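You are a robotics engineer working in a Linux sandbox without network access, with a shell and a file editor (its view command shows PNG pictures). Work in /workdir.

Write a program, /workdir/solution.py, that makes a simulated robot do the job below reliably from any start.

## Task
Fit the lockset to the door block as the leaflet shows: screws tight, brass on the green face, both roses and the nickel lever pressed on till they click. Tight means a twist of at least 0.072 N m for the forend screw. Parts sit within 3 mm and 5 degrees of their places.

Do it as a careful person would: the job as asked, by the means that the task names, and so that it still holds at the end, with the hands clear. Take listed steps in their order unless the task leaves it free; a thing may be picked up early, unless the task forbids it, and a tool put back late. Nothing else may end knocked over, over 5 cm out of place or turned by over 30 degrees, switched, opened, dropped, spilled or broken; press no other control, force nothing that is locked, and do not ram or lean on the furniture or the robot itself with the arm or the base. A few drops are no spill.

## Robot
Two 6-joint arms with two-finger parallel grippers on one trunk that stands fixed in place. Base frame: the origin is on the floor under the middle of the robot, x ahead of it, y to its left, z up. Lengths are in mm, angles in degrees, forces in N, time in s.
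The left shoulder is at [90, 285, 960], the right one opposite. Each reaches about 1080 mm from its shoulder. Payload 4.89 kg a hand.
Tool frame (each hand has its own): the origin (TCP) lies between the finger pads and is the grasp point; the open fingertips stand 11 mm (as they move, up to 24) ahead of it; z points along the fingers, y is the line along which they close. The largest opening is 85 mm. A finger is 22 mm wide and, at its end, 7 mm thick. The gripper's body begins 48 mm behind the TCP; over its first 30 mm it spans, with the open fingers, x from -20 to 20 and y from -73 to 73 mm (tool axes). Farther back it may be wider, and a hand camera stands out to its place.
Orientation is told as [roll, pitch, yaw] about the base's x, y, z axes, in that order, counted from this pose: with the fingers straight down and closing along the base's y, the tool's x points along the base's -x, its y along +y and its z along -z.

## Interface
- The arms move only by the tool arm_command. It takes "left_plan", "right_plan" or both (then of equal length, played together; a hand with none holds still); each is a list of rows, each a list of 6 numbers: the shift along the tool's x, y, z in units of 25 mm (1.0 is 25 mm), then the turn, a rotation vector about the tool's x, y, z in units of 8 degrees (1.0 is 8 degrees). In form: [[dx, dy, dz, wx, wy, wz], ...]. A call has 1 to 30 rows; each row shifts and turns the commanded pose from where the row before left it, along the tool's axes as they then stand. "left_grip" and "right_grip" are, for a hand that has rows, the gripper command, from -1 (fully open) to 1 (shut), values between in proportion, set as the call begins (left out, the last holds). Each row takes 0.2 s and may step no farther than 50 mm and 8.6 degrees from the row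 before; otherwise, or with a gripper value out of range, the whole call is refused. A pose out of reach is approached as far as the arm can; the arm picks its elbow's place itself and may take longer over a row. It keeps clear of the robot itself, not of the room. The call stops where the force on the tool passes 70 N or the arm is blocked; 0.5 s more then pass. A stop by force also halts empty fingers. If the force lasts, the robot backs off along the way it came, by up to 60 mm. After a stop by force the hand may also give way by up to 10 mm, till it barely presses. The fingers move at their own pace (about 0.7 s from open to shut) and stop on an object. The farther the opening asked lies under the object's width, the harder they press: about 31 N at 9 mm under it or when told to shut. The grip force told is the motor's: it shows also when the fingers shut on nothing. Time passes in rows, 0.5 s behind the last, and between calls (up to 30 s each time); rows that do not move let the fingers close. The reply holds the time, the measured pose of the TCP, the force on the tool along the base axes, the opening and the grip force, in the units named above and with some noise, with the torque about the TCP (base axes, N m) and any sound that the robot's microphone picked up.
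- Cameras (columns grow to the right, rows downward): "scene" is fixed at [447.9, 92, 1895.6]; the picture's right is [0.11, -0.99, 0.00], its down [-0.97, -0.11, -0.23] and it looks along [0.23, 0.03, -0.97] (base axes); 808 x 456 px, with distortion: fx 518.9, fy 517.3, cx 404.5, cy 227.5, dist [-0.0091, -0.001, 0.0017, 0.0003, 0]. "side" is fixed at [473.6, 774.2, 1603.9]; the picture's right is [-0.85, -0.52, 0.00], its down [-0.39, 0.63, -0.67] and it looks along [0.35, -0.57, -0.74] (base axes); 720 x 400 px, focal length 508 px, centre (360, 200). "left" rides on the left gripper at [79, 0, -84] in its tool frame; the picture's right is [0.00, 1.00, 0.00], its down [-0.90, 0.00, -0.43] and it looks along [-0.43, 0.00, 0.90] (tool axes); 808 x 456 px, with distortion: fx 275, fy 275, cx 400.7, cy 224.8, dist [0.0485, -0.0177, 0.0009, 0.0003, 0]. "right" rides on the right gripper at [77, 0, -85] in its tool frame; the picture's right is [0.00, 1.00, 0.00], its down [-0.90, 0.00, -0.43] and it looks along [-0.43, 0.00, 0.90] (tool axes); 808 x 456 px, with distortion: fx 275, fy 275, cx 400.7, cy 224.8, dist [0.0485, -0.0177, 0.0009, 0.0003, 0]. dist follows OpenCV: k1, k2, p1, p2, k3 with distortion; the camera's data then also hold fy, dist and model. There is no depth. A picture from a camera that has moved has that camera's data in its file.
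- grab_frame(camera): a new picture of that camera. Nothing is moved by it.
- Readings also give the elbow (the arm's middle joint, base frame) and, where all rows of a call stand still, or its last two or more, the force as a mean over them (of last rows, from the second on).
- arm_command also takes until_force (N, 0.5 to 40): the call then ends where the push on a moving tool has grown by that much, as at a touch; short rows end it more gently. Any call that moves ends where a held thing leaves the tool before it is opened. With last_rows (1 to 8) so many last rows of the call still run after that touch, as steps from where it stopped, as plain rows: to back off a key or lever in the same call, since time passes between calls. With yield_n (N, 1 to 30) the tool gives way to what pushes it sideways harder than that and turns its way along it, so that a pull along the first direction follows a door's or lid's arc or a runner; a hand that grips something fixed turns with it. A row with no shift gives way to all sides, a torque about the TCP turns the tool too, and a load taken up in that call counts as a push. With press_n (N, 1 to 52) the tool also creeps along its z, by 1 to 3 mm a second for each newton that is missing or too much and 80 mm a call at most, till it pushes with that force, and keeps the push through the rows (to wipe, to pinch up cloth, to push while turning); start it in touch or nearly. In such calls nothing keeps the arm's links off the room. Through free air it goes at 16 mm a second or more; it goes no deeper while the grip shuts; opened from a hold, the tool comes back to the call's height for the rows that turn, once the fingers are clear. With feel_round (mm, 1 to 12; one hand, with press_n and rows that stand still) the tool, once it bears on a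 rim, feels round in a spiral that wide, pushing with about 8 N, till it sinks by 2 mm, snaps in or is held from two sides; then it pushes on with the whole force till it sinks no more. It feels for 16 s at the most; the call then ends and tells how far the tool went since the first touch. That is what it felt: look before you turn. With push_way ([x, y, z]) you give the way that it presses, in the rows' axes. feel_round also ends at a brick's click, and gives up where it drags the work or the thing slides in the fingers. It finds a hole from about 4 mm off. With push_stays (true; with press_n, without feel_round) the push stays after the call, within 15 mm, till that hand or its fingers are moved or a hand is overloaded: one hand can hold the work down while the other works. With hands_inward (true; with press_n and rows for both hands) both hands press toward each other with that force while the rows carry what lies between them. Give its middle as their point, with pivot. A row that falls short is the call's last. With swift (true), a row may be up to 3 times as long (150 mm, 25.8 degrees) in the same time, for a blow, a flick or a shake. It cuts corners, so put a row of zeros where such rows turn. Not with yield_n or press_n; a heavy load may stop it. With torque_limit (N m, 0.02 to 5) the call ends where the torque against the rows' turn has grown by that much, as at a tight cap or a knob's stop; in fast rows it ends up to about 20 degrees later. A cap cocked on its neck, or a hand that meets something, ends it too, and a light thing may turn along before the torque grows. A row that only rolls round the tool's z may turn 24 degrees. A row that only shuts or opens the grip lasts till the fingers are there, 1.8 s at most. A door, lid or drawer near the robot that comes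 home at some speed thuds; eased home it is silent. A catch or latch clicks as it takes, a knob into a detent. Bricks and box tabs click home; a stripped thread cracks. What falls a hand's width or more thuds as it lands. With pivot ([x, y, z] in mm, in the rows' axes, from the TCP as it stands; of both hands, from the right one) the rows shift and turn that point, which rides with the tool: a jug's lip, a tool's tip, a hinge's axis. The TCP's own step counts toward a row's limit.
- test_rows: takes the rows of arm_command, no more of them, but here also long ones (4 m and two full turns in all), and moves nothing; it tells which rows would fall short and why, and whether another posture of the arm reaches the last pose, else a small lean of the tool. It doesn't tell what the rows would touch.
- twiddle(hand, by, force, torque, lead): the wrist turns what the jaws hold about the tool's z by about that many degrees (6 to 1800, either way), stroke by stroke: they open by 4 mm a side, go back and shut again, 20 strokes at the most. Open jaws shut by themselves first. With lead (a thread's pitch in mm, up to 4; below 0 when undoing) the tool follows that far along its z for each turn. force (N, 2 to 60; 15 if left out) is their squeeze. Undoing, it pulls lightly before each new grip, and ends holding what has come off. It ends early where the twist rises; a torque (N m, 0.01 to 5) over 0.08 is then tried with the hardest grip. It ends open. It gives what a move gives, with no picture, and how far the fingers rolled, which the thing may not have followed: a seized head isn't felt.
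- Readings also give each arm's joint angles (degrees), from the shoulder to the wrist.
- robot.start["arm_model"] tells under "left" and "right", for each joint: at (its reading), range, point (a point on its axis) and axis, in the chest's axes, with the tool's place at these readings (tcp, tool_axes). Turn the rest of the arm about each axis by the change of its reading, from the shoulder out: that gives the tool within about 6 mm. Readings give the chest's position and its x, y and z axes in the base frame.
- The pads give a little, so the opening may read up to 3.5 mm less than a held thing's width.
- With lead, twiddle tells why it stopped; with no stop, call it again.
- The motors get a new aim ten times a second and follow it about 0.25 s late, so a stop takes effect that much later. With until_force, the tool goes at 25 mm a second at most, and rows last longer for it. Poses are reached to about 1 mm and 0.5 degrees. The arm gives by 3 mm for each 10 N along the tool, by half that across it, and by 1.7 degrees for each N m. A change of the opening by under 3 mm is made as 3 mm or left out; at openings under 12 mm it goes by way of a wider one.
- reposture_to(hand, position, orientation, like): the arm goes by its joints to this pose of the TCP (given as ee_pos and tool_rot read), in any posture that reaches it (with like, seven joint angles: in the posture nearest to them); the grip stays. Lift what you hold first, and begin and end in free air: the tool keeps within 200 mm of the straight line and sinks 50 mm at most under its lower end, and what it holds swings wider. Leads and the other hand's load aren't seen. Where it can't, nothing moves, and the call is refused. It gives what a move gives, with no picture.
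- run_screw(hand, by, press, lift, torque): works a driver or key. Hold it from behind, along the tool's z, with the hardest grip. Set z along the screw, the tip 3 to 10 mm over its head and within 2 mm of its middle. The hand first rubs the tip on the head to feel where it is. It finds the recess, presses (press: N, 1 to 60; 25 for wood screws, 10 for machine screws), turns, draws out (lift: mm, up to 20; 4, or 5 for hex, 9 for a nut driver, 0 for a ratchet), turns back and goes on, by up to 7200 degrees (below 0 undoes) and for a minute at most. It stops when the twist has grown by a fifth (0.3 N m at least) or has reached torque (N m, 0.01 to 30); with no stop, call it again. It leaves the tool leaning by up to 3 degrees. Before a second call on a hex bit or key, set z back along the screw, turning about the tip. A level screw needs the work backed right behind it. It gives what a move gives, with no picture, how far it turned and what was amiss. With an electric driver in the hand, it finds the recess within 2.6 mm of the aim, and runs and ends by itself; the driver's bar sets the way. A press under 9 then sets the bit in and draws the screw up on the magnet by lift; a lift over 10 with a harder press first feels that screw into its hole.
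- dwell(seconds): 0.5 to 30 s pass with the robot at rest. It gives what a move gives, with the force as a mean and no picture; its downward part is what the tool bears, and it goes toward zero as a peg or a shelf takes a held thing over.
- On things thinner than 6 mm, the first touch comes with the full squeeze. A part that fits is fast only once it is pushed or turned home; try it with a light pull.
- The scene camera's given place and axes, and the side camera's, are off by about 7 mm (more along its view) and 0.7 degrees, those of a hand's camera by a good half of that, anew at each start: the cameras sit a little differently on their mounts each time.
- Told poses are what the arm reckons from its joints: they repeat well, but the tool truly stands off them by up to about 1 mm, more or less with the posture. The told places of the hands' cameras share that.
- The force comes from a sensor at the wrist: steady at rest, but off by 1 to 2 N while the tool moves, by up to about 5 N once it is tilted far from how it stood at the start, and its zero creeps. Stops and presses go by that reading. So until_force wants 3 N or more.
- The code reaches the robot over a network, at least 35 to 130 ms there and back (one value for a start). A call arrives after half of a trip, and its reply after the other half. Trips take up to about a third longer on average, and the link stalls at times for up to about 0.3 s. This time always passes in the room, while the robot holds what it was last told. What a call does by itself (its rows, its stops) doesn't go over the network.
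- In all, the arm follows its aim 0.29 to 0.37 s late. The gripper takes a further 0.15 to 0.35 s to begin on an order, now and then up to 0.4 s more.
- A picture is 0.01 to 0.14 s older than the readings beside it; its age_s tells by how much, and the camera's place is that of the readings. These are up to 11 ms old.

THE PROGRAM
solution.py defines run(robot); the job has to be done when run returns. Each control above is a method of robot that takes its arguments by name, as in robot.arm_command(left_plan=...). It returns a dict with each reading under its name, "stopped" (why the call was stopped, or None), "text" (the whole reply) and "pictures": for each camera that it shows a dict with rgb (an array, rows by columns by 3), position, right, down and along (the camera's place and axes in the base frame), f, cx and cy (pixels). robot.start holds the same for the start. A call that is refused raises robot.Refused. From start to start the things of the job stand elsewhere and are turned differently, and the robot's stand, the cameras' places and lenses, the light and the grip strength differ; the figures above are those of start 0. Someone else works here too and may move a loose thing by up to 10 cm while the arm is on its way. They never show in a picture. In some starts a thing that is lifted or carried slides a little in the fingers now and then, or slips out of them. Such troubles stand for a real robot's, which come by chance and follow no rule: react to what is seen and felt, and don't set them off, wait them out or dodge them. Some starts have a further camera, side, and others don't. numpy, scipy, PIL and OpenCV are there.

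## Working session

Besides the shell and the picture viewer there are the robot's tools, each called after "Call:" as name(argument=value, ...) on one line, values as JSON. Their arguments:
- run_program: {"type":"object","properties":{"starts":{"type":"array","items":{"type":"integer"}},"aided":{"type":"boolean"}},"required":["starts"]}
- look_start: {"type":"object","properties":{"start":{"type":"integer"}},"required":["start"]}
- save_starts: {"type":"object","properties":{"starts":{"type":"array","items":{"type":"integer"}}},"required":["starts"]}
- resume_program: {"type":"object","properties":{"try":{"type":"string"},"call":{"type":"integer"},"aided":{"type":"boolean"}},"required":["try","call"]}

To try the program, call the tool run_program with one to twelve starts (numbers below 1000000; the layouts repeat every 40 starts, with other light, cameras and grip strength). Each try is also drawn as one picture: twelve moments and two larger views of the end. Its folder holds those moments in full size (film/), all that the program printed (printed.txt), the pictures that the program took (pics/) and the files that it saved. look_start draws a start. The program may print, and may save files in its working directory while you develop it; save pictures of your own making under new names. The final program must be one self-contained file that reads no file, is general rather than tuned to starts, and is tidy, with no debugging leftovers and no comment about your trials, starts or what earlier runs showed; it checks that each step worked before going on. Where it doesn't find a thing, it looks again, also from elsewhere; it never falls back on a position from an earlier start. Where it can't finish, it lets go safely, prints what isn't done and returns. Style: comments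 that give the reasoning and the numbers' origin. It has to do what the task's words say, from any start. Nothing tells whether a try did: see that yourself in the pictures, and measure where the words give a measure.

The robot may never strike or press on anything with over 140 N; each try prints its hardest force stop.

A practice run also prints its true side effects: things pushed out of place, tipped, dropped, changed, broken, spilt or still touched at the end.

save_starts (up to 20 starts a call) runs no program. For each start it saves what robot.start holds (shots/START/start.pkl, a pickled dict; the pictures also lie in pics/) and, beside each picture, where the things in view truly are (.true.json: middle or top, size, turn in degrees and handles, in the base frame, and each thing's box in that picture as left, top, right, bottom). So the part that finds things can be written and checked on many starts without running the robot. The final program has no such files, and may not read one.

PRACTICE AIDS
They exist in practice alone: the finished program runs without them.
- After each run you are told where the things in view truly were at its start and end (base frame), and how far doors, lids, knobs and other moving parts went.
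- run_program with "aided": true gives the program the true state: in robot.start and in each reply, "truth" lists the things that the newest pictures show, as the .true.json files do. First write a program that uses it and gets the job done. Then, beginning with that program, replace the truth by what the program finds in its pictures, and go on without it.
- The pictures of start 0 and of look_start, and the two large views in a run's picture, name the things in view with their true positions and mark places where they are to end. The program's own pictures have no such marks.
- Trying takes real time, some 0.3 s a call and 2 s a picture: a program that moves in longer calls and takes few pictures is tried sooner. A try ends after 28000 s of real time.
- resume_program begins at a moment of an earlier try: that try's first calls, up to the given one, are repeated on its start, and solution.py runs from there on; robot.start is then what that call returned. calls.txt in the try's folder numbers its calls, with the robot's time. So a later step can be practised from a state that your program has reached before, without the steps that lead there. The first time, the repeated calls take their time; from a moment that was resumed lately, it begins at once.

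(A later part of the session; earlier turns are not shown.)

Call:
run_program(starts=[170,171,172,173,174,175,176,177,178,179], aided=true)

```text
start 170: the program ran to its end; ended at 1768 s after 834 calls; force stops 0; side effects: none; picture: runs/090_start170/film.png
truly, at the start (base frame, mm): mortise lock middle [802.0, 241.0, 780.0], turned -96.0 degrees; brass lever middle [642.0, 288.0, 729.0], turned 7.0 degrees; thumbturn cylinder middle [573.0, -145.0, 757.0], turned -143.0 degrees; forend screw middle [824.0, -162.0, 723.0], turned -85.0 degrees; forend screw middle [574.0, -315.0, 723.0], turned 173.0 degrees; brass rose middle [822.0, 382.0, 725.0], turned -20.0 degrees; nickel rose middle [781.0, -73.0, 725.0], turned 104.0 degrees; nickel lever middle [777.0, -308.0, 729.0], turned -73.0 degrees; drilled block middle [630.0, -150.0, 729.0], turned -90.0 degrees; electric cross screwdriver middle [924.0, -183.0, 879.0], turned -102.0 degrees; cross screwdriver middle [907.0, -265.0, 821.0], turned -102.0 degrees; slotted block middle [802.0, 241.0, 742.0], turned -96.0 degrees; way bar (green end pushed in: it drives in; red: o middle [919.0, -182.0, 828.0], slid to 5.0 (shut -5.0, open 5.0)
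truly, at the end (base frame, mm): mortise lock middle [720.0, 30.0, 869.0], turned -90.0 degrees; brass lever middle [750.0, 47.0, 797.0], turned -96.0 degrees; thumbturn cylinder middle [693.0, 17.0, 842.0], turned 90.0 degrees; forend screw middle [652.0, 30.0, 892.0], turned -162.0 degrees; forend screw middle [788.0, 30.0, 892.0], turned -132.0 degrees; brass rose middle [750.0, 57.0, 843.0], turned 0.0 degrees; nickel rose middle [750.0, 3.0, 843.0], turned 0.0 degrees; nickel lever middle [750.0, -31.0, 797.0], turned -3.0 degrees
truly, parts that move: way bar (green end pushed in: it drives in; red: o slides from -5 (shut) to 5 (open) mm: 5 at the start, 5 to 5 on the way, 5 at the end; electric cross screwdriver shaft turns from 0 (shut) to 360 (open) degrees: -0 at the start, -0 to -0 on the way, -0 at the end
LEFT [] time 1767.7 calls 833 pics 75 cpu 54
OFF [] grip 34.6 MB 309

start 171: the program ran to its end; ended at 1831 s after 872 calls; force stops 0; side effects: none; picture: runs/090_start171/film.png
truly, at the start (base frame, mm): mortise lock middle [810.0, 258.0, 780.0], turned -65.0 degrees; brass lever middle [619.0, 319.0, 729.0], turned 4.0 degrees; thumbturn cylinder middle [634.0, -101.0, 757.0], turned -103.0 degrees; forend screw middle [594.0, -47.0, 723.0], turned -86.0 degrees; forend screw middle [573.0, 184.0, 723.0], turned 18.0 degrees; brass rose middle [745.0, 477.0, 725.0], turned -77.0 degrees; nickel rose middle [796.0, -67.0, 725.0], turned -168.0 degrees; nickel lever middle [673.0, -329.0, 729.0], turned -116.0 degrees; electric cross screwdriver middle [816.0, -238.0, 879.0], turned -69.0 degrees; way bar (green end pushed in: it drives in; red: o middle [811.0, -239.0, 828.0], slid to 5.0 (shut -5.0, open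 5.0); drilled block middle [676.0, -94.0, 729.0], turned -66.0 degrees; cross screwdriver middle [846.0, -316.0, 821.0], turned -69.0 degrees; electric cross screwdriver shaft middle [816.0, -237.0, 775.0], turned to -0.0 degrees (shut 0.0, open 360.0)
truly, at the end (base frame, mm): mortise lock middle [720.0, 80.0, 869.0], turned -90.0 degrees; brass lever middle [750.0, 97.0, 797.0], turned -76.0 degrees; thumbturn cylinder middle [694.0, 67.0, 842.0], turned -90.0 degrees; forend screw middle [652.0, 80.0, 892.0], turned -157.0 degrees; forend screw middle [788.0, 80.0, 892.0], turned -129.0 degrees; brass rose middle [750.0, 107.0, 843.0], turned 0.0 degrees; nickel rose middle [750.0, 53.0, 843.0], turned -180.0 degrees; nickel lever middle [748.0, 19.0, 797.0], turned -179.0 degrees
truly, parts that move: way bar (green end pushed in: it drives in; red: o slides from -5 (shut) to 5 (open) mm: 5 at the start, 5 to 5 on the way, 5 at the end; electric cross screwdriver shaft turns from 0 (shut) to 360 (open) degrees: -0 at the start, -0 to -0 on the way, -0 at the end
LEFT [] time 1830.5 calls 871 pics 77 cpu 69
OFF ['nickel leverE[2.8 1.  1.1]'] grip 28.5 MB 343

start 172: the program ran to its end; ended at 2016 s after 924 calls; force stops 0; side effects: none; picture: runs/090_start172/film.png
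truly, at the start (base frame, mm): mortise lock middle [802.0, 162.0, 780.0], turned -79.0 degrees; brass lever middle [647.0, 235.0, 729.0], turned -3.0 degrees; thumbturn cylinder middle [559.0, -254.0, 757.0], turned 145.0 degrees; forend screw middle [797.0, -211.0, 723.0], turned -109.0 degrees; forend screw middle [800.0, -372.0, 723.0], turned 106.0 degrees; brass rose middle [830.0, 298.0, 725.0], turned 73.0 degrees; nickel rose middle [761.0, -87.0, 725.0], turned -45.0 degrees; nickel lever middle [647.0, -372.0, 729.0], turned -115.0 degrees
truly, at the end (base frame, mm): mortise lock middle [720.0, 30.0, 869.0], turned -90.0 degrees; brass lever middle [750.0, 47.0, 797.0], turned -89.0 degrees; thumbturn cylinder middle [693.0, 17.0, 842.0], turned -90.0 degrees; forend screw middle [788.0, 30.0, 892.0], turned -125.0 degrees; forend screw middle [652.0, 30.0, 892.0], turned 170.0 degrees; brass rose middle [750.0, 57.0, 843.0], turned 180.0 degrees; nickel rose middle [750.0, 3.0, 843.0], turned 180.0 degrees; nickel lever middle [749.0, -31.0, 797.0], turned -169.0 degrees
truly, parts that move: way bar (green end pushed in: it drives in; red: o slides from -5 (shut) to 5 (open) mm: 5 at the start, 5 to 5 on the way, 5 at the end; electric cross screwdriver shaft turns from 0 (shut) to 360 (open) degrees: -0 at the start, -0 to -0 on the way, -0 at the end
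Trouble: the brass rose has slipped out of the left hand.
LEFT [] time 2016.3 calls 923 pics 93 cpu 74
OFF [] grip 32.5 MB 365

start 173: the program ran to its end; ended at 1861 s after 884 calls; force stops 0; side effects: none; picture: runs/090_start173/film.png
truly, at the start (base frame, mm): mortise lock middle [876.0, 181.0, 780.0], turned -91.0 degrees; brass lever middle [710.0, 263.0, 729.0], turned -11.0 degrees; thumbturn cylinder middle [753.0, -255.0, 757.0], turned -122.0 degrees; forend screw middle [695.0, 57.0, 723.0], turned 144.0 degrees; forend screw middle [606.0, 51.0, 723.0], turned 110.0 degrees; brass rose middle [691.0, 119.0, 725.0], turned -142.0 degrees; nickel rose middle [591.0, -102.0, 725.0], turned -60.0 degrees; nickel lever middle [669.0, -405.0, 729.0], turned -121.0 degrees; drilled block middle [680.0, -200.0, 729.0], turned -90.0 degrees; electric cross screwdriver middle [954.0, -284.0, 879.0], turned -97.0 degrees
truly, at the end (base frame, mm): mortise lock middle [770.0, -20.0, 869.0], turned -90.0 degrees; brass lever middle [800.0, -3.0, 797.0], turned -96.0 degrees; thumbturn cylinder middle [742.0, -33.0, 842.0], turned -90.0 degrees; forend screw middle [838.0, -20.0, 892.0], turned 113.0 degrees; forend screw middle [702.0, -20.0, 892.0], turned 138.0 degrees; brass rose middle [800.0, 7.0, 843.0], turned 0.0 degrees; nickel rose middle [800.0, -47.0, 843.0], turned 180.0 degrees; nickel lever middle [800.0, -81.0, 797.0], turned -3.0 degrees
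truly, parts that move: way bar (green end pushed in: it drives in; red: o slides from -5 (shut) to 5 (open) mm: 5 at the start, 5 to 5 on the way, 5 at the end; electric cross screwdriver shaft turns from 0 (shut) to 360 (open) degrees: -0 at the start, -0 to -0 on the way, -0 at the end
LEFT [] time 1860.7 calls 883 pics 74 cpu 59
OFF [] grip 36.8 MB 319

start 174: the program ran to its end; ended at 1861 s after 847 calls; force stops 0; side effects: none; picture: runs/090_start174/film.png
truly, at the start (base frame, mm): mortise lock middle [858.0, 157.0, 780.0], turned -91.0 degrees; brass lever middle [722.0, 288.0, 729.0], turned 10.0 degrees; thumbturn cylinder middle [625.0, 78.0, 757.0], turned -40.0 degrees; forend screw middle [774.0, 54.0, 723.0], turned 18.0 degrees; forend screw middle [748.0, -128.0, 723.0], turned -147.0 degrees; brass rose middle [849.0, 268.0, 725.0], turned 118.0 degrees; nickel rose middle [725.0, 162.0, 725.0], turned -165.0 degrees; nickel lever middle [755.0, -414.0, 729.0], turned -81.0 degrees; electric cross screwdriver middle [865.0, -323.0, 879.0], turned -77.0 degrees; drilled block middle [680.0, -200.0, 729.0], turned -90.0 degrees; way bar (green end pushed in: it drives in; red: o middle [860.0, -324.0, 828.0], slid to 5.0 (shut -5.0, open 5.0); electric cross screwdriver shaft middle [865.0, -323.0, 775.0], turned to -0.0 degrees (shut 0.0, open 360.0); cross screwdriver middle [884.0, -405.0, 821.0], turned -77.0 degrees
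truly, at the end (base frame, mm): mortise lock middle [770.0, -20.0, 869.0], turned -90.0 degrees; brass lever middle [800.0, -3.0, 797.0], turned -91.0 degrees; thumbturn cylinder middle [743.0, -33.0, 842.0], turned 90.0 degrees; forend screw middle [838.0, -20.0, 892.0], turned -138.0 degrees; forend screw middle [702.0, -20.0, 892.0], turned 162.0 degrees; brass rose middle [800.0, 7.0, 843.0], turned 0.0 degrees; nickel rose middle [800.0, -47.0, 843.0], turned 180.0 degrees; nickel lever middle [800.0, -81.0, 797.0], turned -23.0 degrees
truly, parts that move: way bar (green end pushed in: it drives in; red: o slides from -5 (shut) to 5 (open) mm: 5 at the start, 5 to 5 on the way, 5 at the end; electric cross screwdriver shaft turns from 0 (shut) to 360 (open) degrees: -0 at the start, -0 to -0 on the way, -0 at the end
LEFT [] time 1861.3 calls 846 pics 72 cpu 54
OFF [] grip 41.5 MB 320

start 175: the program ran to its end; ended at 2015 s after 922 calls; force stops 0; side effects: none; picture: runs/090_start175/film.png
truly, at the start (base frame, mm): mortise lock middle [833.0, 502.0, 780.0], turned -88.0 degrees; brass lever middle [737.0, 643.0, 729.0], turned -18.0 degrees; thumbturn cylinder middle [937.0, 413.0, 757.0], turned -143.0 degrees; forend screw middle [625.0, 185.0, 723.0], turned -81.0 degrees; forend screw middle [810.0, 253.0, 723.0], turned 180.0 degrees; brass rose middle [902.0, 744.0, 725.0], turned 173.0 degrees; nickel rose middle [668.0, 66.0, 725.0], turned -69.0 degrees; nickel lever middle [757.0, 56.0, 729.0], turned -94.0 degrees
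truly, at the end (base frame, mm): mortise lock middle [770.0, 380.0, 869.0], turned -90.0 degrees; brass lever middle [800.0, 397.0, 797.0], turned -87.0 degrees; thumbturn cylinder middle [744.0, 367.0, 842.0], turned 90.0 degrees; forend screw middle [702.0, 380.0, 892.0], turned -146.0 degrees; forend screw middle [838.0, 380.0, 892.0], turned -29.0 degrees; brass rose middle [800.0, 407.0, 843.0], turned 180.0 degrees; nickel rose middle [800.0, 353.0, 843.0], turned 180.0 degrees; nickel lever middle [800.0, 319.0, 797.0], turned -171.0 degrees
truly, parts that move: way bar (green end pushed in: it drives in; red: o slides from -5 (shut) to 5 (open) mm: 5 at the start, 5 to 5 on the way, 5 at the end; electric cross screwdriver shaft turns from 0 (shut) to 360 (open) degrees: -0 at the start, -0 to -0 on the way, -0 at the end
Trouble: the far forend screw has slipped out of the left hand.
LEFT [] time 2015.0 calls 921 pics 88 cpu 79
OFF [] grip 33.7 MB 316

start 176: the program ran to its end; ended at 2109 s after 972 calls; force stops 0; side effects: none; picture: runs/090_start176/film.png
truly, at the start (base frame, mm): mortise lock middle [838.0, 132.0, 780.0], turned -92.0 degrees; brass lever middle [754.0, 249.0, 729.0], turned -1.0 degrees; thumbturn cylinder middle [597.0, -180.0, 757.0], turned -146.0 degrees; forend screw middle [654.0, 105.0, 723.0], turned 152.0 degrees; forend screw middle [612.0, -43.0, 723.0], turned -159.0 degrees; brass rose middle [779.0, 388.0, 725.0], turned -122.0 degrees; nickel rose middle [884.0, -157.0, 725.0], turned 96.0 degrees; nickel lever middle [697.0, -375.0, 729.0], turned -116.0 degrees; slotted block middle [838.0, 132.0, 742.0], turned -92.0 degrees
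truly, at the end (base frame, mm): mortise lock middle [770.0, -20.0, 869.0], turned -90.0 degrees; brass lever middle [800.0, -3.0, 797.0], turned -77.0 degrees; thumbturn cylinder middle [744.0, -33.0, 842.0], turned -90.0 degrees; forend screw middle [702.0, -20.0, 892.0], turned 106.0 degrees; forend screw middle [838.0, -20.0, 892.0], turned 110.0 degrees; brass rose middle [800.0, 7.0, 843.0], turned 180.0 degrees; nickel rose middle [800.0, -47.0, 843.0], turned 0.0 degrees; nickel lever middle [800.0, -81.0, 797.0], turned -178.0 degrees
truly, parts that move: way bar (green end pushed in: it drives in; red: o slides from -5 (shut) to 5 (open) mm: 5 at the start, 5 to 5 on the way, 5 at the end; electric cross screwdriver shaft turns from 0 (shut) to 360 (open) degrees: -0 at the start, -0 to -0 on the way, -0 at the end
Trouble: the mortise lock has slipped out of the left hand.
Trouble: the nickel rose has slipped out of the right hand.
LEFT [] time 2108.6 calls 971 pics 97 cpu 91
OFF [] grip 38.7 MB 311

start 177: the program ran to its end; ended at 1993 s after 910 calls; force stops 0; side effects: none; picture: runs/090_start177/film.png
truly, at the start (base frame, mm): mortise lock middle [857.0, 211.0, 780.0], turned -99.0 degrees; brass lever middle [657.0, 223.0, 729.0], turned 11.0 degrees; thumbturn cylinder middle [617.0, 33.0, 757.0], turned 70.0 degrees; forend screw middle [643.0, -274.0, 723.0], turned -43.0 degrees; brass rose middle [855.0, 442.0, 725.0], turned -46.0 degrees; nickel rose middle [786.0, -29.0, 725.0], turned 82.0 degrees; nickel lever middle [746.0, -312.0, 729.0], turned -99.0 degrees; drilled block middle [680.0, -100.0, 729.0], turned -90.0 degrees
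truly, at the end (base frame, mm): mortise lock middle [770.0, 80.0, 869.0], turned -90.0 degrees; brass lever middle [800.0, 97.0, 797.0], turned -82.0 degrees; thumbturn cylinder middle [743.0, 67.0, 842.0], turned 90.0 degrees; forend screw middle [838.0, 80.0, 892.0], turned -127.0 degrees; forend screw middle [702.0, 80.0, 892.0], turned -150.0 degrees; brass rose middle [800.0, 107.0, 843.0], turned 0.0 degrees; nickel rose middle [800.0, 53.0, 843.0], turned 0.0 degrees; nickel lever middle [799.0, 19.0, 797.0], turned -178.0 degrees
truly, parts that move: way bar (green end pushed in: it drives in; red: o slides from -5 (shut) to 5 (open) mm: 5 at the start, 5 to 5 on the way, 5 at the end; electric cross screwdriver shaft turns from 0 (shut) to 360 (open) degrees: -0 at the start, -0 to -0 on the way, -0 at the end
LEFT [] time 1993.0 calls 909 pics 82 cpu 67
OFF ['nickel leverE[1.8 2.1 0.3]'] grip 28.7 MB 336

start 178: the program ran to its end; ended at 1900 s after 886 calls; force stops 1, the hardest at 70 N; side effects: none; picture: runs/090_start178/film.png
truly, at the start (base frame, mm): mortise lock middle [931.0, 270.0, 780.0], turned -139.0 degrees; brass lever middle [951.0, 440.0, 729.0], turned -35.0 degrees; thumbturn cylinder middle [600.0, 237.0, 757.0], turned -106.0 degrees; forend screw middle [813.0, 397.0, 723.0], turned 103.0 degrees; forend screw middle [871.0, 86.0, 723.0], turned 41.0 degrees; brass rose middle [1078.0, 511.0, 725.0], turned 54.0 degrees; nickel rose middle [720.0, 99.0, 725.0], turned -178.0 degrees; nickel lever middle [504.0, 25.0, 729.0], turned -131.0 degrees; electric cross screwdriver middle [680.0, -70.0, 879.0], turned -133.0 degrees; cross screwdriver middle [624.0, -132.0, 821.0], turned -133.0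 degrees; way bar (green end pushed in: it drives in; red: o middle [677.0, -66.0, 828.0], slid to 5.0 (shut -5.0, open 5.0); electric cross screwdriver shaft middle [681.0, -70.0, 775.0], turned to -0.0 degrees (shut 0.0, open 360.0); tool block middle [652.0, -101.0, 755.0], turned -133.0 degrees; drilled block middle [622.0, 156.0, 729.0], turned -135.0 degrees
truly, at the end (base frame, mm): mortise lock middle [813.0, 219.0, 869.0], turned -135.0 degrees; brass lever middle [846.0, 210.0, 797.0], turned -141.0 degrees; thumbturn cylinder middle [785.0, 229.0, 842.0], turned 45.0 degrees; forend screw middle [765.0, 268.0, 892.0], turned 127.0 degrees; forend screw middle [861.0, 171.0, 892.0], turned 58.0 degrees; brass rose middle [854.0, 218.0, 843.0], turned 135.0 degrees; nickel rose middle [815.0, 179.0, 843.0], turned 135.0 degrees; nickel lever middle [791.0, 155.0, 797.0], turned -48.0 degrees
truly, parts that move: way bar (green end pushed in: it drives in; red: o slides from -5 (shut) to 5 (open) mm: 5 at the start, 5 to 5 on the way, 5 at the end; electric cross screwdriver shaft turns from 0 (shut) to 360 (open) degrees: -0 at the start, -0 to -0 on the way, -0 at the end
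LEFT [] time 1899.8 calls 885 pics 78 cpu 55
OFF [] grip 31.5 MB 317

start 179: the program ran to its end; ended at 1847 s after 854 calls; force stops 0; side effects: none; picture: runs/090_start179/film.png
truly, at the start (base frame, mm): mortise lock middle [873.0, 268.0, 780.0], turned -110.0 degrees; brass lever middle [651.0, 320.0, 729.0], turned 0.0 degrees; thumbturn cylinder middle [611.0, 79.0, 757.0], turned 179.0 degrees; forend screw middle [725.0, -59.0, 723.0], turned 165.0 degrees; forend screw middle [804.0, -313.0, 723.0], turned -85.0 degrees; brass rose middle [869.0, 503.0, 725.0], turned 102.0 degrees; nickel rose middle [821.0, -66.0, 725.0], turned -163.0 degrees; nickel lever middle [697.0, -272.0, 729.0], turned -72.0 degrees
truly, at the end (base frame, mm): mortise lock middle [770.0, 80.0, 869.0], turned -90.0 degrees; brass lever middle [800.0, 97.0, 797.0], turned -82.0 degrees; thumbturn cylinder middle [743.0, 67.0, 842.0], turned -90.0 degrees; forend screw middle [838.0, 80.0, 892.0], turned -133.0 degrees; forend screw middle [702.0, 80.0, 892.0], turned -144.0 degrees; brass rose middle [800.0, 107.0, 843.0], turned -180.0 degrees; nickel rose middle [800.0, 53.0, 843.0], turned -180.0 degrees; nickel lever middle [800.0, 19.0, 797.0], turned -178.0 degrees
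truly, parts that move: way bar (green end pushed in: it drives in; red: o slides from -5 (shut) to 5 (open) mm: 5 at the start, 5 to 5 on the way, 5 at the end; electric cross screwdriver shaft turns from 0 (shut) to 360 (open) degrees: -0 at the start, -0 to -0 on the way, -0 at the end
LEFT [] time 1847.3 calls 853 pics 77 cpu 65
OFF ['mortise lockE[-1.   0.2  2.7]', 'nickel roseE[-1.   0.1  2.5]', 'thumbturn cylinderE[-1.   0.2  3.5]', 'brass roseE[-1.   0.3  2.5]', 'brass leverE[-1.  -0.2  3. ]', 'nickel leverE[-1.   1.4  3. ]'] grip 39.8 MB 326
```

```bash
cd /workdir; grep -n -i -B6 -A4 'passed\|70 N\|backed' runs/090_start178/log.txt | grep -v 'grip c' | sed -E 's/ +/ /g' | cut -c1-260 | head -40; for r in 089_start162 090_start171; do echo == $r; W=170 ./lg $r | awk '/> insert nickel lever/{f=1} f' | head -24; done
```

```text
42- 51 140 grip left 0 = 9.9
43- 52 142 chain 22.0 l
44- 52 142 > insert mortise lock
45- 52 142 > aim mortise lock
46- 57 154 reg c7 pic21r 0.85 n1093 [ 0.3 -0.3 -0.3 -0.2 -0. -0.1]
47- 57 154 reg c8 pic22l 0.88 n484 [ 0.4 -0.4 1.2 0.2 0.1 0. ]
48: 57 154 gauge c9 [pic21r pic22l] 0.70 n752 step [-0.2 0.2 0.2 0.4 -0.5 -0.3] rel [ 0.8 -0.7 94.5 0.7 -0.4 -0.2] E[ 0.2 -0.9 -0.1]
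49- 61 167 settle [ 0.3 0.2 -0. -0.1 -0. -0.2] None
50- 62 172 push mortise lock [813.7 219.6 898.5] 8 = 0.4
51- 63 173 push mortise lock [813.7 219.6 898.5] 14 = 0.5
52- 64 175 grip left 20 = 19.7
--
399- 411 884 settle [-0.2 0.1 -0.1 0.1 -0. -0. ] None
400- 412 886 * l [764.9 266.1 932.6] F [0.0, -0.3, 1.2] T 0.01 op 0.0 stopped in row 7 (left hand): TOUCH
401- 413 887 feel_head 5.32 top 908.82
402- 414 888 grip left 14.0 = 13.9
403- 415 890 settle [-0.4 -0.4 0.1 0.1 -0. -0. ] None
404- 416 892 * l [765.5 266.4 924.2] F [0.0, 0.0, 0.8] T 0.01 op 13.9 stopped in row 11 (left hand): TOUCH
405: 417 894 * l [765.4 266.2 924.2] F [-1.6, -0.6, 4.0] T 0.01 op 13.9 stops so far: 1, the hardest at 70 N | stopped in row 3 (left hand): the force on the tool passed its limit at 70 N (the readings are from after the stop); the commanded pose is now the me
406: 418 895 * l [765.4 266.1 927.1] F [0.4, 0.2, -0.1] T 0.0 op 13.9 stops so far: 1, the hardest at 70 N
407: 419 896 * l [765.4 266.1 927.2] F [0.6, 0.1, 0.2] T 0.0 op 32.0 stops so far: 1, the hardest at 70 N
408- 419 896 grip left 32.0 = 32.0
409: 420 899 * l [765.5 266.1 927.3] F [0.3, -0.1, -0.4] T 0.01 op 32.0 stops so far: 1, the hardest at 70 N
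411: 421 900 * l [765.7 267.6 927.1] F [1.3, 2.7, -0.4] T -0.01 op 8.8 stops so far: 1, the hardest at 70 N
412- 421 900 grip left 0 = 8.8
413: 422 903 * l [765.6 266.7 927.2] F [-1.4, 2.7, 0.4] T -0.01 op 8.8 stops so far: 1, the hardest at 70 N
415: 423 904 * l [766.2 266.2 927. ] F [-0.1, 0.1, -0.4] T -0.01 op 32.0 stops so far: 1, the hardest at 70 N
416- 423 904 grip left 32.0 = 32.0
417: 424 907 * l [766.2 266.2 927.1] F [0.0, -0.5, -0.1] T 0.0 op 32.0 stops so far: 1, the hardest at 70 N
419: 425 909 * l [765.4 266.5 926.9] F [0.5, 0.1, -0.2] T -0.01 op 32.0 stops so far: 1, the hardest at 70 N
421: 426 910 * l [765.4 266.5 926.6] F [0.3, 0.3, -0.3] T 0.0 op 32.0 stops so far: 1, the hardest at 70 N
423: 427 912 * l [765.4 267.7 926.9] F [0.3, 0.0, 0.6] T 0.0 op 32.0 stops so far: 1, the hardest at 70 N
425: 428 913 * l [765.4 267.7 926.9] F [0.0, -0.1, 0.1] T 0.0 op 8.8 stops so far: 1, the hardest at 70 N
426- 428 913 grip left 0 = 8.8
427: 429 916 * l [765.3 267.6 926.7] F [0.4, 0.1, 0.3] T -0.02 op 8.8 stops so far: 1, the hardest at 70 N
429: 430 917 * l [765.3 267.6 926.8] F [0.1, 0.0, 0.2] T -0.01 op 32.0 stops so far: 1, the hardest at 70 N
430- 430 917 grip left 32.0 = 32.0
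431: 431 920 * l [765.4 267.7 926.8] F [-0.3, 0.2, 0.0] T -0.02 op 32.0 stops so far: 1, the hardest at 70 N
433: 432 922 * l [765.4 267.7 926.8] F [-0.8, 0.1, 0.0] T -0.02 op 8.8 stops so far: 1, the hardest at 70 N
434- 432 922 grip left 0 = 8.8
== 089_start162
 839 1808 > insert nickel lever
 845 1829 gauge c72 [pic69l pic70r] 0.78 n283 step [1.4 -0.2 -1.1 -0.5 1.1 0.1] rel [2. 0.8 35.6 -0.5 0.9 -0.2] E[0.6 -0.8 -1.4]
 847 1837 > press_on brass lever left 40.0
 850 1847 * l [803. 194.3 844.6] F [0.3, 3.1, -0.3] T 0.04 op 0.0 TOUCH
 851 1849 * l [804.1 193.7 845.8] F [-3.9, 40.5, 1.2] T -0.14 op 0.0 
 852 1849 twist 1.5 0.82 n166 [[799.0, 96.0, 797.0]]
 854 1853 * r [800.1 -16.7 854.7] F [-2.8, 2.8, 0.3] T -0.02 op 18.8 TOUCH
 854 1853 push nickel lever [800.6 47. 843.2] 8 = 19.4
 855 1854 * r [800.3 -16.8 854.5] F [-2.8, 2.5, 0.1] T -0.01 op 18.8 TOUCH
 855 1854 push nickel lever [800.6 47. 843.2] 10 = 19.5
 856 1874 * r [799.3 0.7 854.4] F [-2.7, -5.7, 1.7] T -0.03 op 18.8 the right tool went since the first touch: [-1.1, 1.6, -0.1]
 857 1876 * r [799.2 0.8 854.1] F [-1.3, 0.4, 0.4] T -0.1 op 18.8 TOUCH
 857 1876 push nickel lever [800.6 47. 843.2] 8 = 2.3
 858 1877 * r [799.1 2.4 854.2] F [-4.5, -22.2, -0.2] T 0.0 op 18.8 heard: snap
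 858 1877 push nickel lever [800.6 47. 843.2] 24.0 = 0.9
 867 1896 inspect c76 1.6 0.68 n287 E[-1.3 -0.6 0. ] [[802.0, 19.0, 797.0]]
 870 1906 refit slotted block c77 [pic74l] Fit([892.8 226.6 719. ] 0.98 n106) E[-0.2 0.7 -1. ]
 870 1906 > fit_part thumbturn cylinder
 874 1915 inspect c80 0.7 0.70 n258 E[0.7 -0.9 0.5] [[743.0, 67.0, 842.0]]
== 090_start171
 835 1724 > insert nickel lever
 842 1756 gauge c65 [pic69l pic70r] 0.71 n330 step [-0.4 -0.7 1.4 -0.1 2.4 0.5] rel [-0.1 -1.5 38.1 -0.2 2.6 0.9] E[0. -0. -1.]
 845 1768 > press_on brass lever left 40.0
 848 1777 * l [751.7 194.4 845.7] F [-0.1, 1.9, 1.0] T 0.03 op 0.0 TOUCH
 849 1779 * l [752.5 193.6 847. ] F [-2.3, 39.4, 1.2] T -0.02 op 0.0 
 850 1779 twist 1.3 0.64 n132 [[749.0, 96.0, 797.0]]
 852 1782 * r [750.6 -9.1 855.1] F [-3.2, 1.8, -3.5] T 0.08 op 18.9 TOUCH
 852 1782 push nickel lever [750.6 47.6 844.3] 8 = 18.6
 853 1784 * r [750.4 6.8 854.8] F [-2.2, -0.3, -1.6] T -0.08 op 18.9 TOUCH
 853 1784 push nickel lever [750.6 47.6 844.3] 10 = 2.8
 854 1786 * r [750. 8.5 854.6] F [-2.6, -0.7, -0.7] T -0.03 op 18.9 heard: snap | TOUCH
 854 1786 push nickel lever [750.6 47.6 844.3] 24.0 = 1.4
 863 1804 inspect c69 1.8 0.65 n281 E[2.8 -0.8 1.1] [[748.0, 19.0, 797.0]]
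 866 1815 refit slotted block c70 [pic74l] Fit([843.1 259.8 720.4] 0.98 n106) E[1. -0.1 0.4]
 866 1815 > fit_part thumbturn cylinder
 870 1824 inspect c73 0.9 0.68 n257 E[-0.1 -1. 1.6] [[694.0, 67.0, 842.0]]
```

```bash
cd /workdir && ls && wc -l src/*.py && cat be.sh
```

```text
be.sh
build_e.sh
clean_v1.py
clean_v2.py
dev
lg
log.txt
pics
res.sh
runs
sc
shots
solution.py
src
src_bak10
src_bak11
src_bak12
src_bak13
src_bak14
src_bak15
src_bak4
src_bak5
src_bak6
src_bak7
src_bak8
src_bak9
start0
tmp
   126 src/dev.py
     0 src/e_0.py
    29 src/e_1.py
    17 src/e_10.py
    21 src/e_11.py
    12 src/e_1b.py
     7 src/e_2.py
    15 src/e_3.py
     7 src/e_4.py
    20 src/e_5.py
     7 src/e_6.py
    15 src/e_7.py
    17 src/e_8.py
     9 src/e_9.py
    46 src/e_d.py
    22 src/e_g.py
    18 src/e_h.py
    26 src/e_t.py
    58 src/e_x.py
    17 src/e_y.py
   171 src/p0_math.py
   134 src/p1_arm.py
   284 src/p2_parts.py
   507 src/p3_vision.py
   198 src/p4_motion.py
   335 src/p5_plan.py
   359 src/p6_eyes.py
   558 src/p7_job.py
  3035 total
cd /workdir/src; cat p?_*.py $1 > ../solution.py
```

```bash
cd /workdir && grep -n "def feel_door" -A70 src/p7_job.py
```

```text
347:    def feel_door(self, hand, stroke):
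348-        """Returns the height of the door's edge beside a screw, and leaves the open fingers round its head.
349-
350-        Touch tells heights better than pictures do, so the stroke is put right by it.
351-        """
352-        self.feel(hand, stroke[-1], ROUND_HEAD, HEAD_HEIGHT + 3)
353-        self.play(hand, [shift(0, 0, -1) @ self.tool(hand)], still=2)   # after the touch, the hand has given way
354-        door = lowest(self.tool(hand))
355-        found = abs(door - TABLE - DOOR_HEIGHT) < 2.3
356-        self.straight(hand, shift(0, 0, 4 if found else SCREW_CLEAR) @ self.tool(hand))
357-        if not found:
358-            raise Trouble("the fingers do not get down round the screw's head")
359-        stroke[:, 2, 3] += door + HEAD_HEIGHT - lowest(stroke[-1])
360-        return door
361-
362-    def hover(self, hand, pose, low, high):
363-        """Bring the tool over a pose, with its fingertips between two heights.
364-
365-        A move of under a millimetre is left out or overdone, so it gets there in hops.
366-        """
367-        pose = shift(0, 0, (low + high) / 2 - lowest(pose)) @ pose
368-        for _ in range(10):
369-            tool = self.tool(hand)
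370-            if low < lowest(tool) < high and np.linalg.norm((tool - pose)[:2, 3]) < 0.7 and apart(tool, pose)[1] < 1:
371-                break
372-            goal = line(tool, pose, 5)[2]
373-            self.play(hand, [shift(0, 0, 3) @ goal, goal], still=2)
374-
375-    def centre(self, hand, stroke, at):
376-        """Move a stroke toward where the pinched head has drawn the tool from its pose with this index."""
377-        closing = stroke[at, :3, 1] * (X + Y)
378-        stroke[:, :3, 3] += 0.7 * closing * (closing @ (self.tool(hand) - stroke[at])[:3, 3])
379-
380-    def ratchet(self, hand, stroke, margin, count, torque, out=0.0):
381-        """Turn a screw between the fingers, in so many strokes at most.  Returns whether the twist rose so high.
382-
383-        The fingertips must not rub on the door.  They keep a margin over it, and more while the head
384-        still stands out.  A mere roll keeps the tool's height, and wide open fingers keep clear between
385-        the strokes.  A leaning hand has no room for that beside the latch, and is lifted to turn back.
386-        """
387-        door, stopped = self.feel_door(hand, stroke), None
388-        opening, lift = (OFF_DOOR, np.eye(4)) if np.allclose(stroke[0, :3, 2], -Z) else (ROUND_HEAD, shift(0, 0, 3))
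389-        for done in range(count):
390-            self.grip(hand, opening)
391-            if self.play(hand, [*lift @ stroke[::-1], stroke[0]], start=stroke[-1], until_force=15):
392-                break
393-            spare = max(out - 1.5 - SCREW_LEAD * done * STROKE / 360, 0)
394-            self.hover(hand, stroke[0], door + margin - 0.2, door + margin + 0.2 + spare)
395-            if not 7 < self.grip(hand, 0) < 11:
396-                break
397-            self.centre(hand, stroke, 0)
398-            stopped = self.play(hand, stroke[1:], start=stroke[0], torque_limit=torque)
399-            if stopped:
400-                break
401-            if self.opening(hand) > 7:
402-                self.centre(hand, stroke, -1)
403-        stiff = "torque" in str(stopped) and self.opening(hand) > 7
404-        self.grip(hand, ROUND_HEAD)
405-        self.straight(hand, shift(0, 0, SCREW_CLEAR) @ self.tool(hand))
406-        return stiff
407-
408-    def tighten(self, screw):
409-        """Run a screw in between the fingers until its head is down, and go on until its twist is felt to be enough."""
410-        hand, stroke = self.over_screw(screw)
411-        out = self.feel_head(hand, stroke)
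412-        for margin in (0.5, 0.45, 0.35, 0.25, 0.2):
413-            if out > 1.3:
414-                self.ratchet(hand, stroke, margin, math.ceil(out / SCREW_LEAD * 360 / STROKE), SCREW_TORQUE, out)
415-                out = self.feel_head(hand, stroke)
416-            if -2 < out <= 1.3 and not screw.fast:
417-                # The pads slip at little more than the twist asked for, but each stroke gains a little even so.
```

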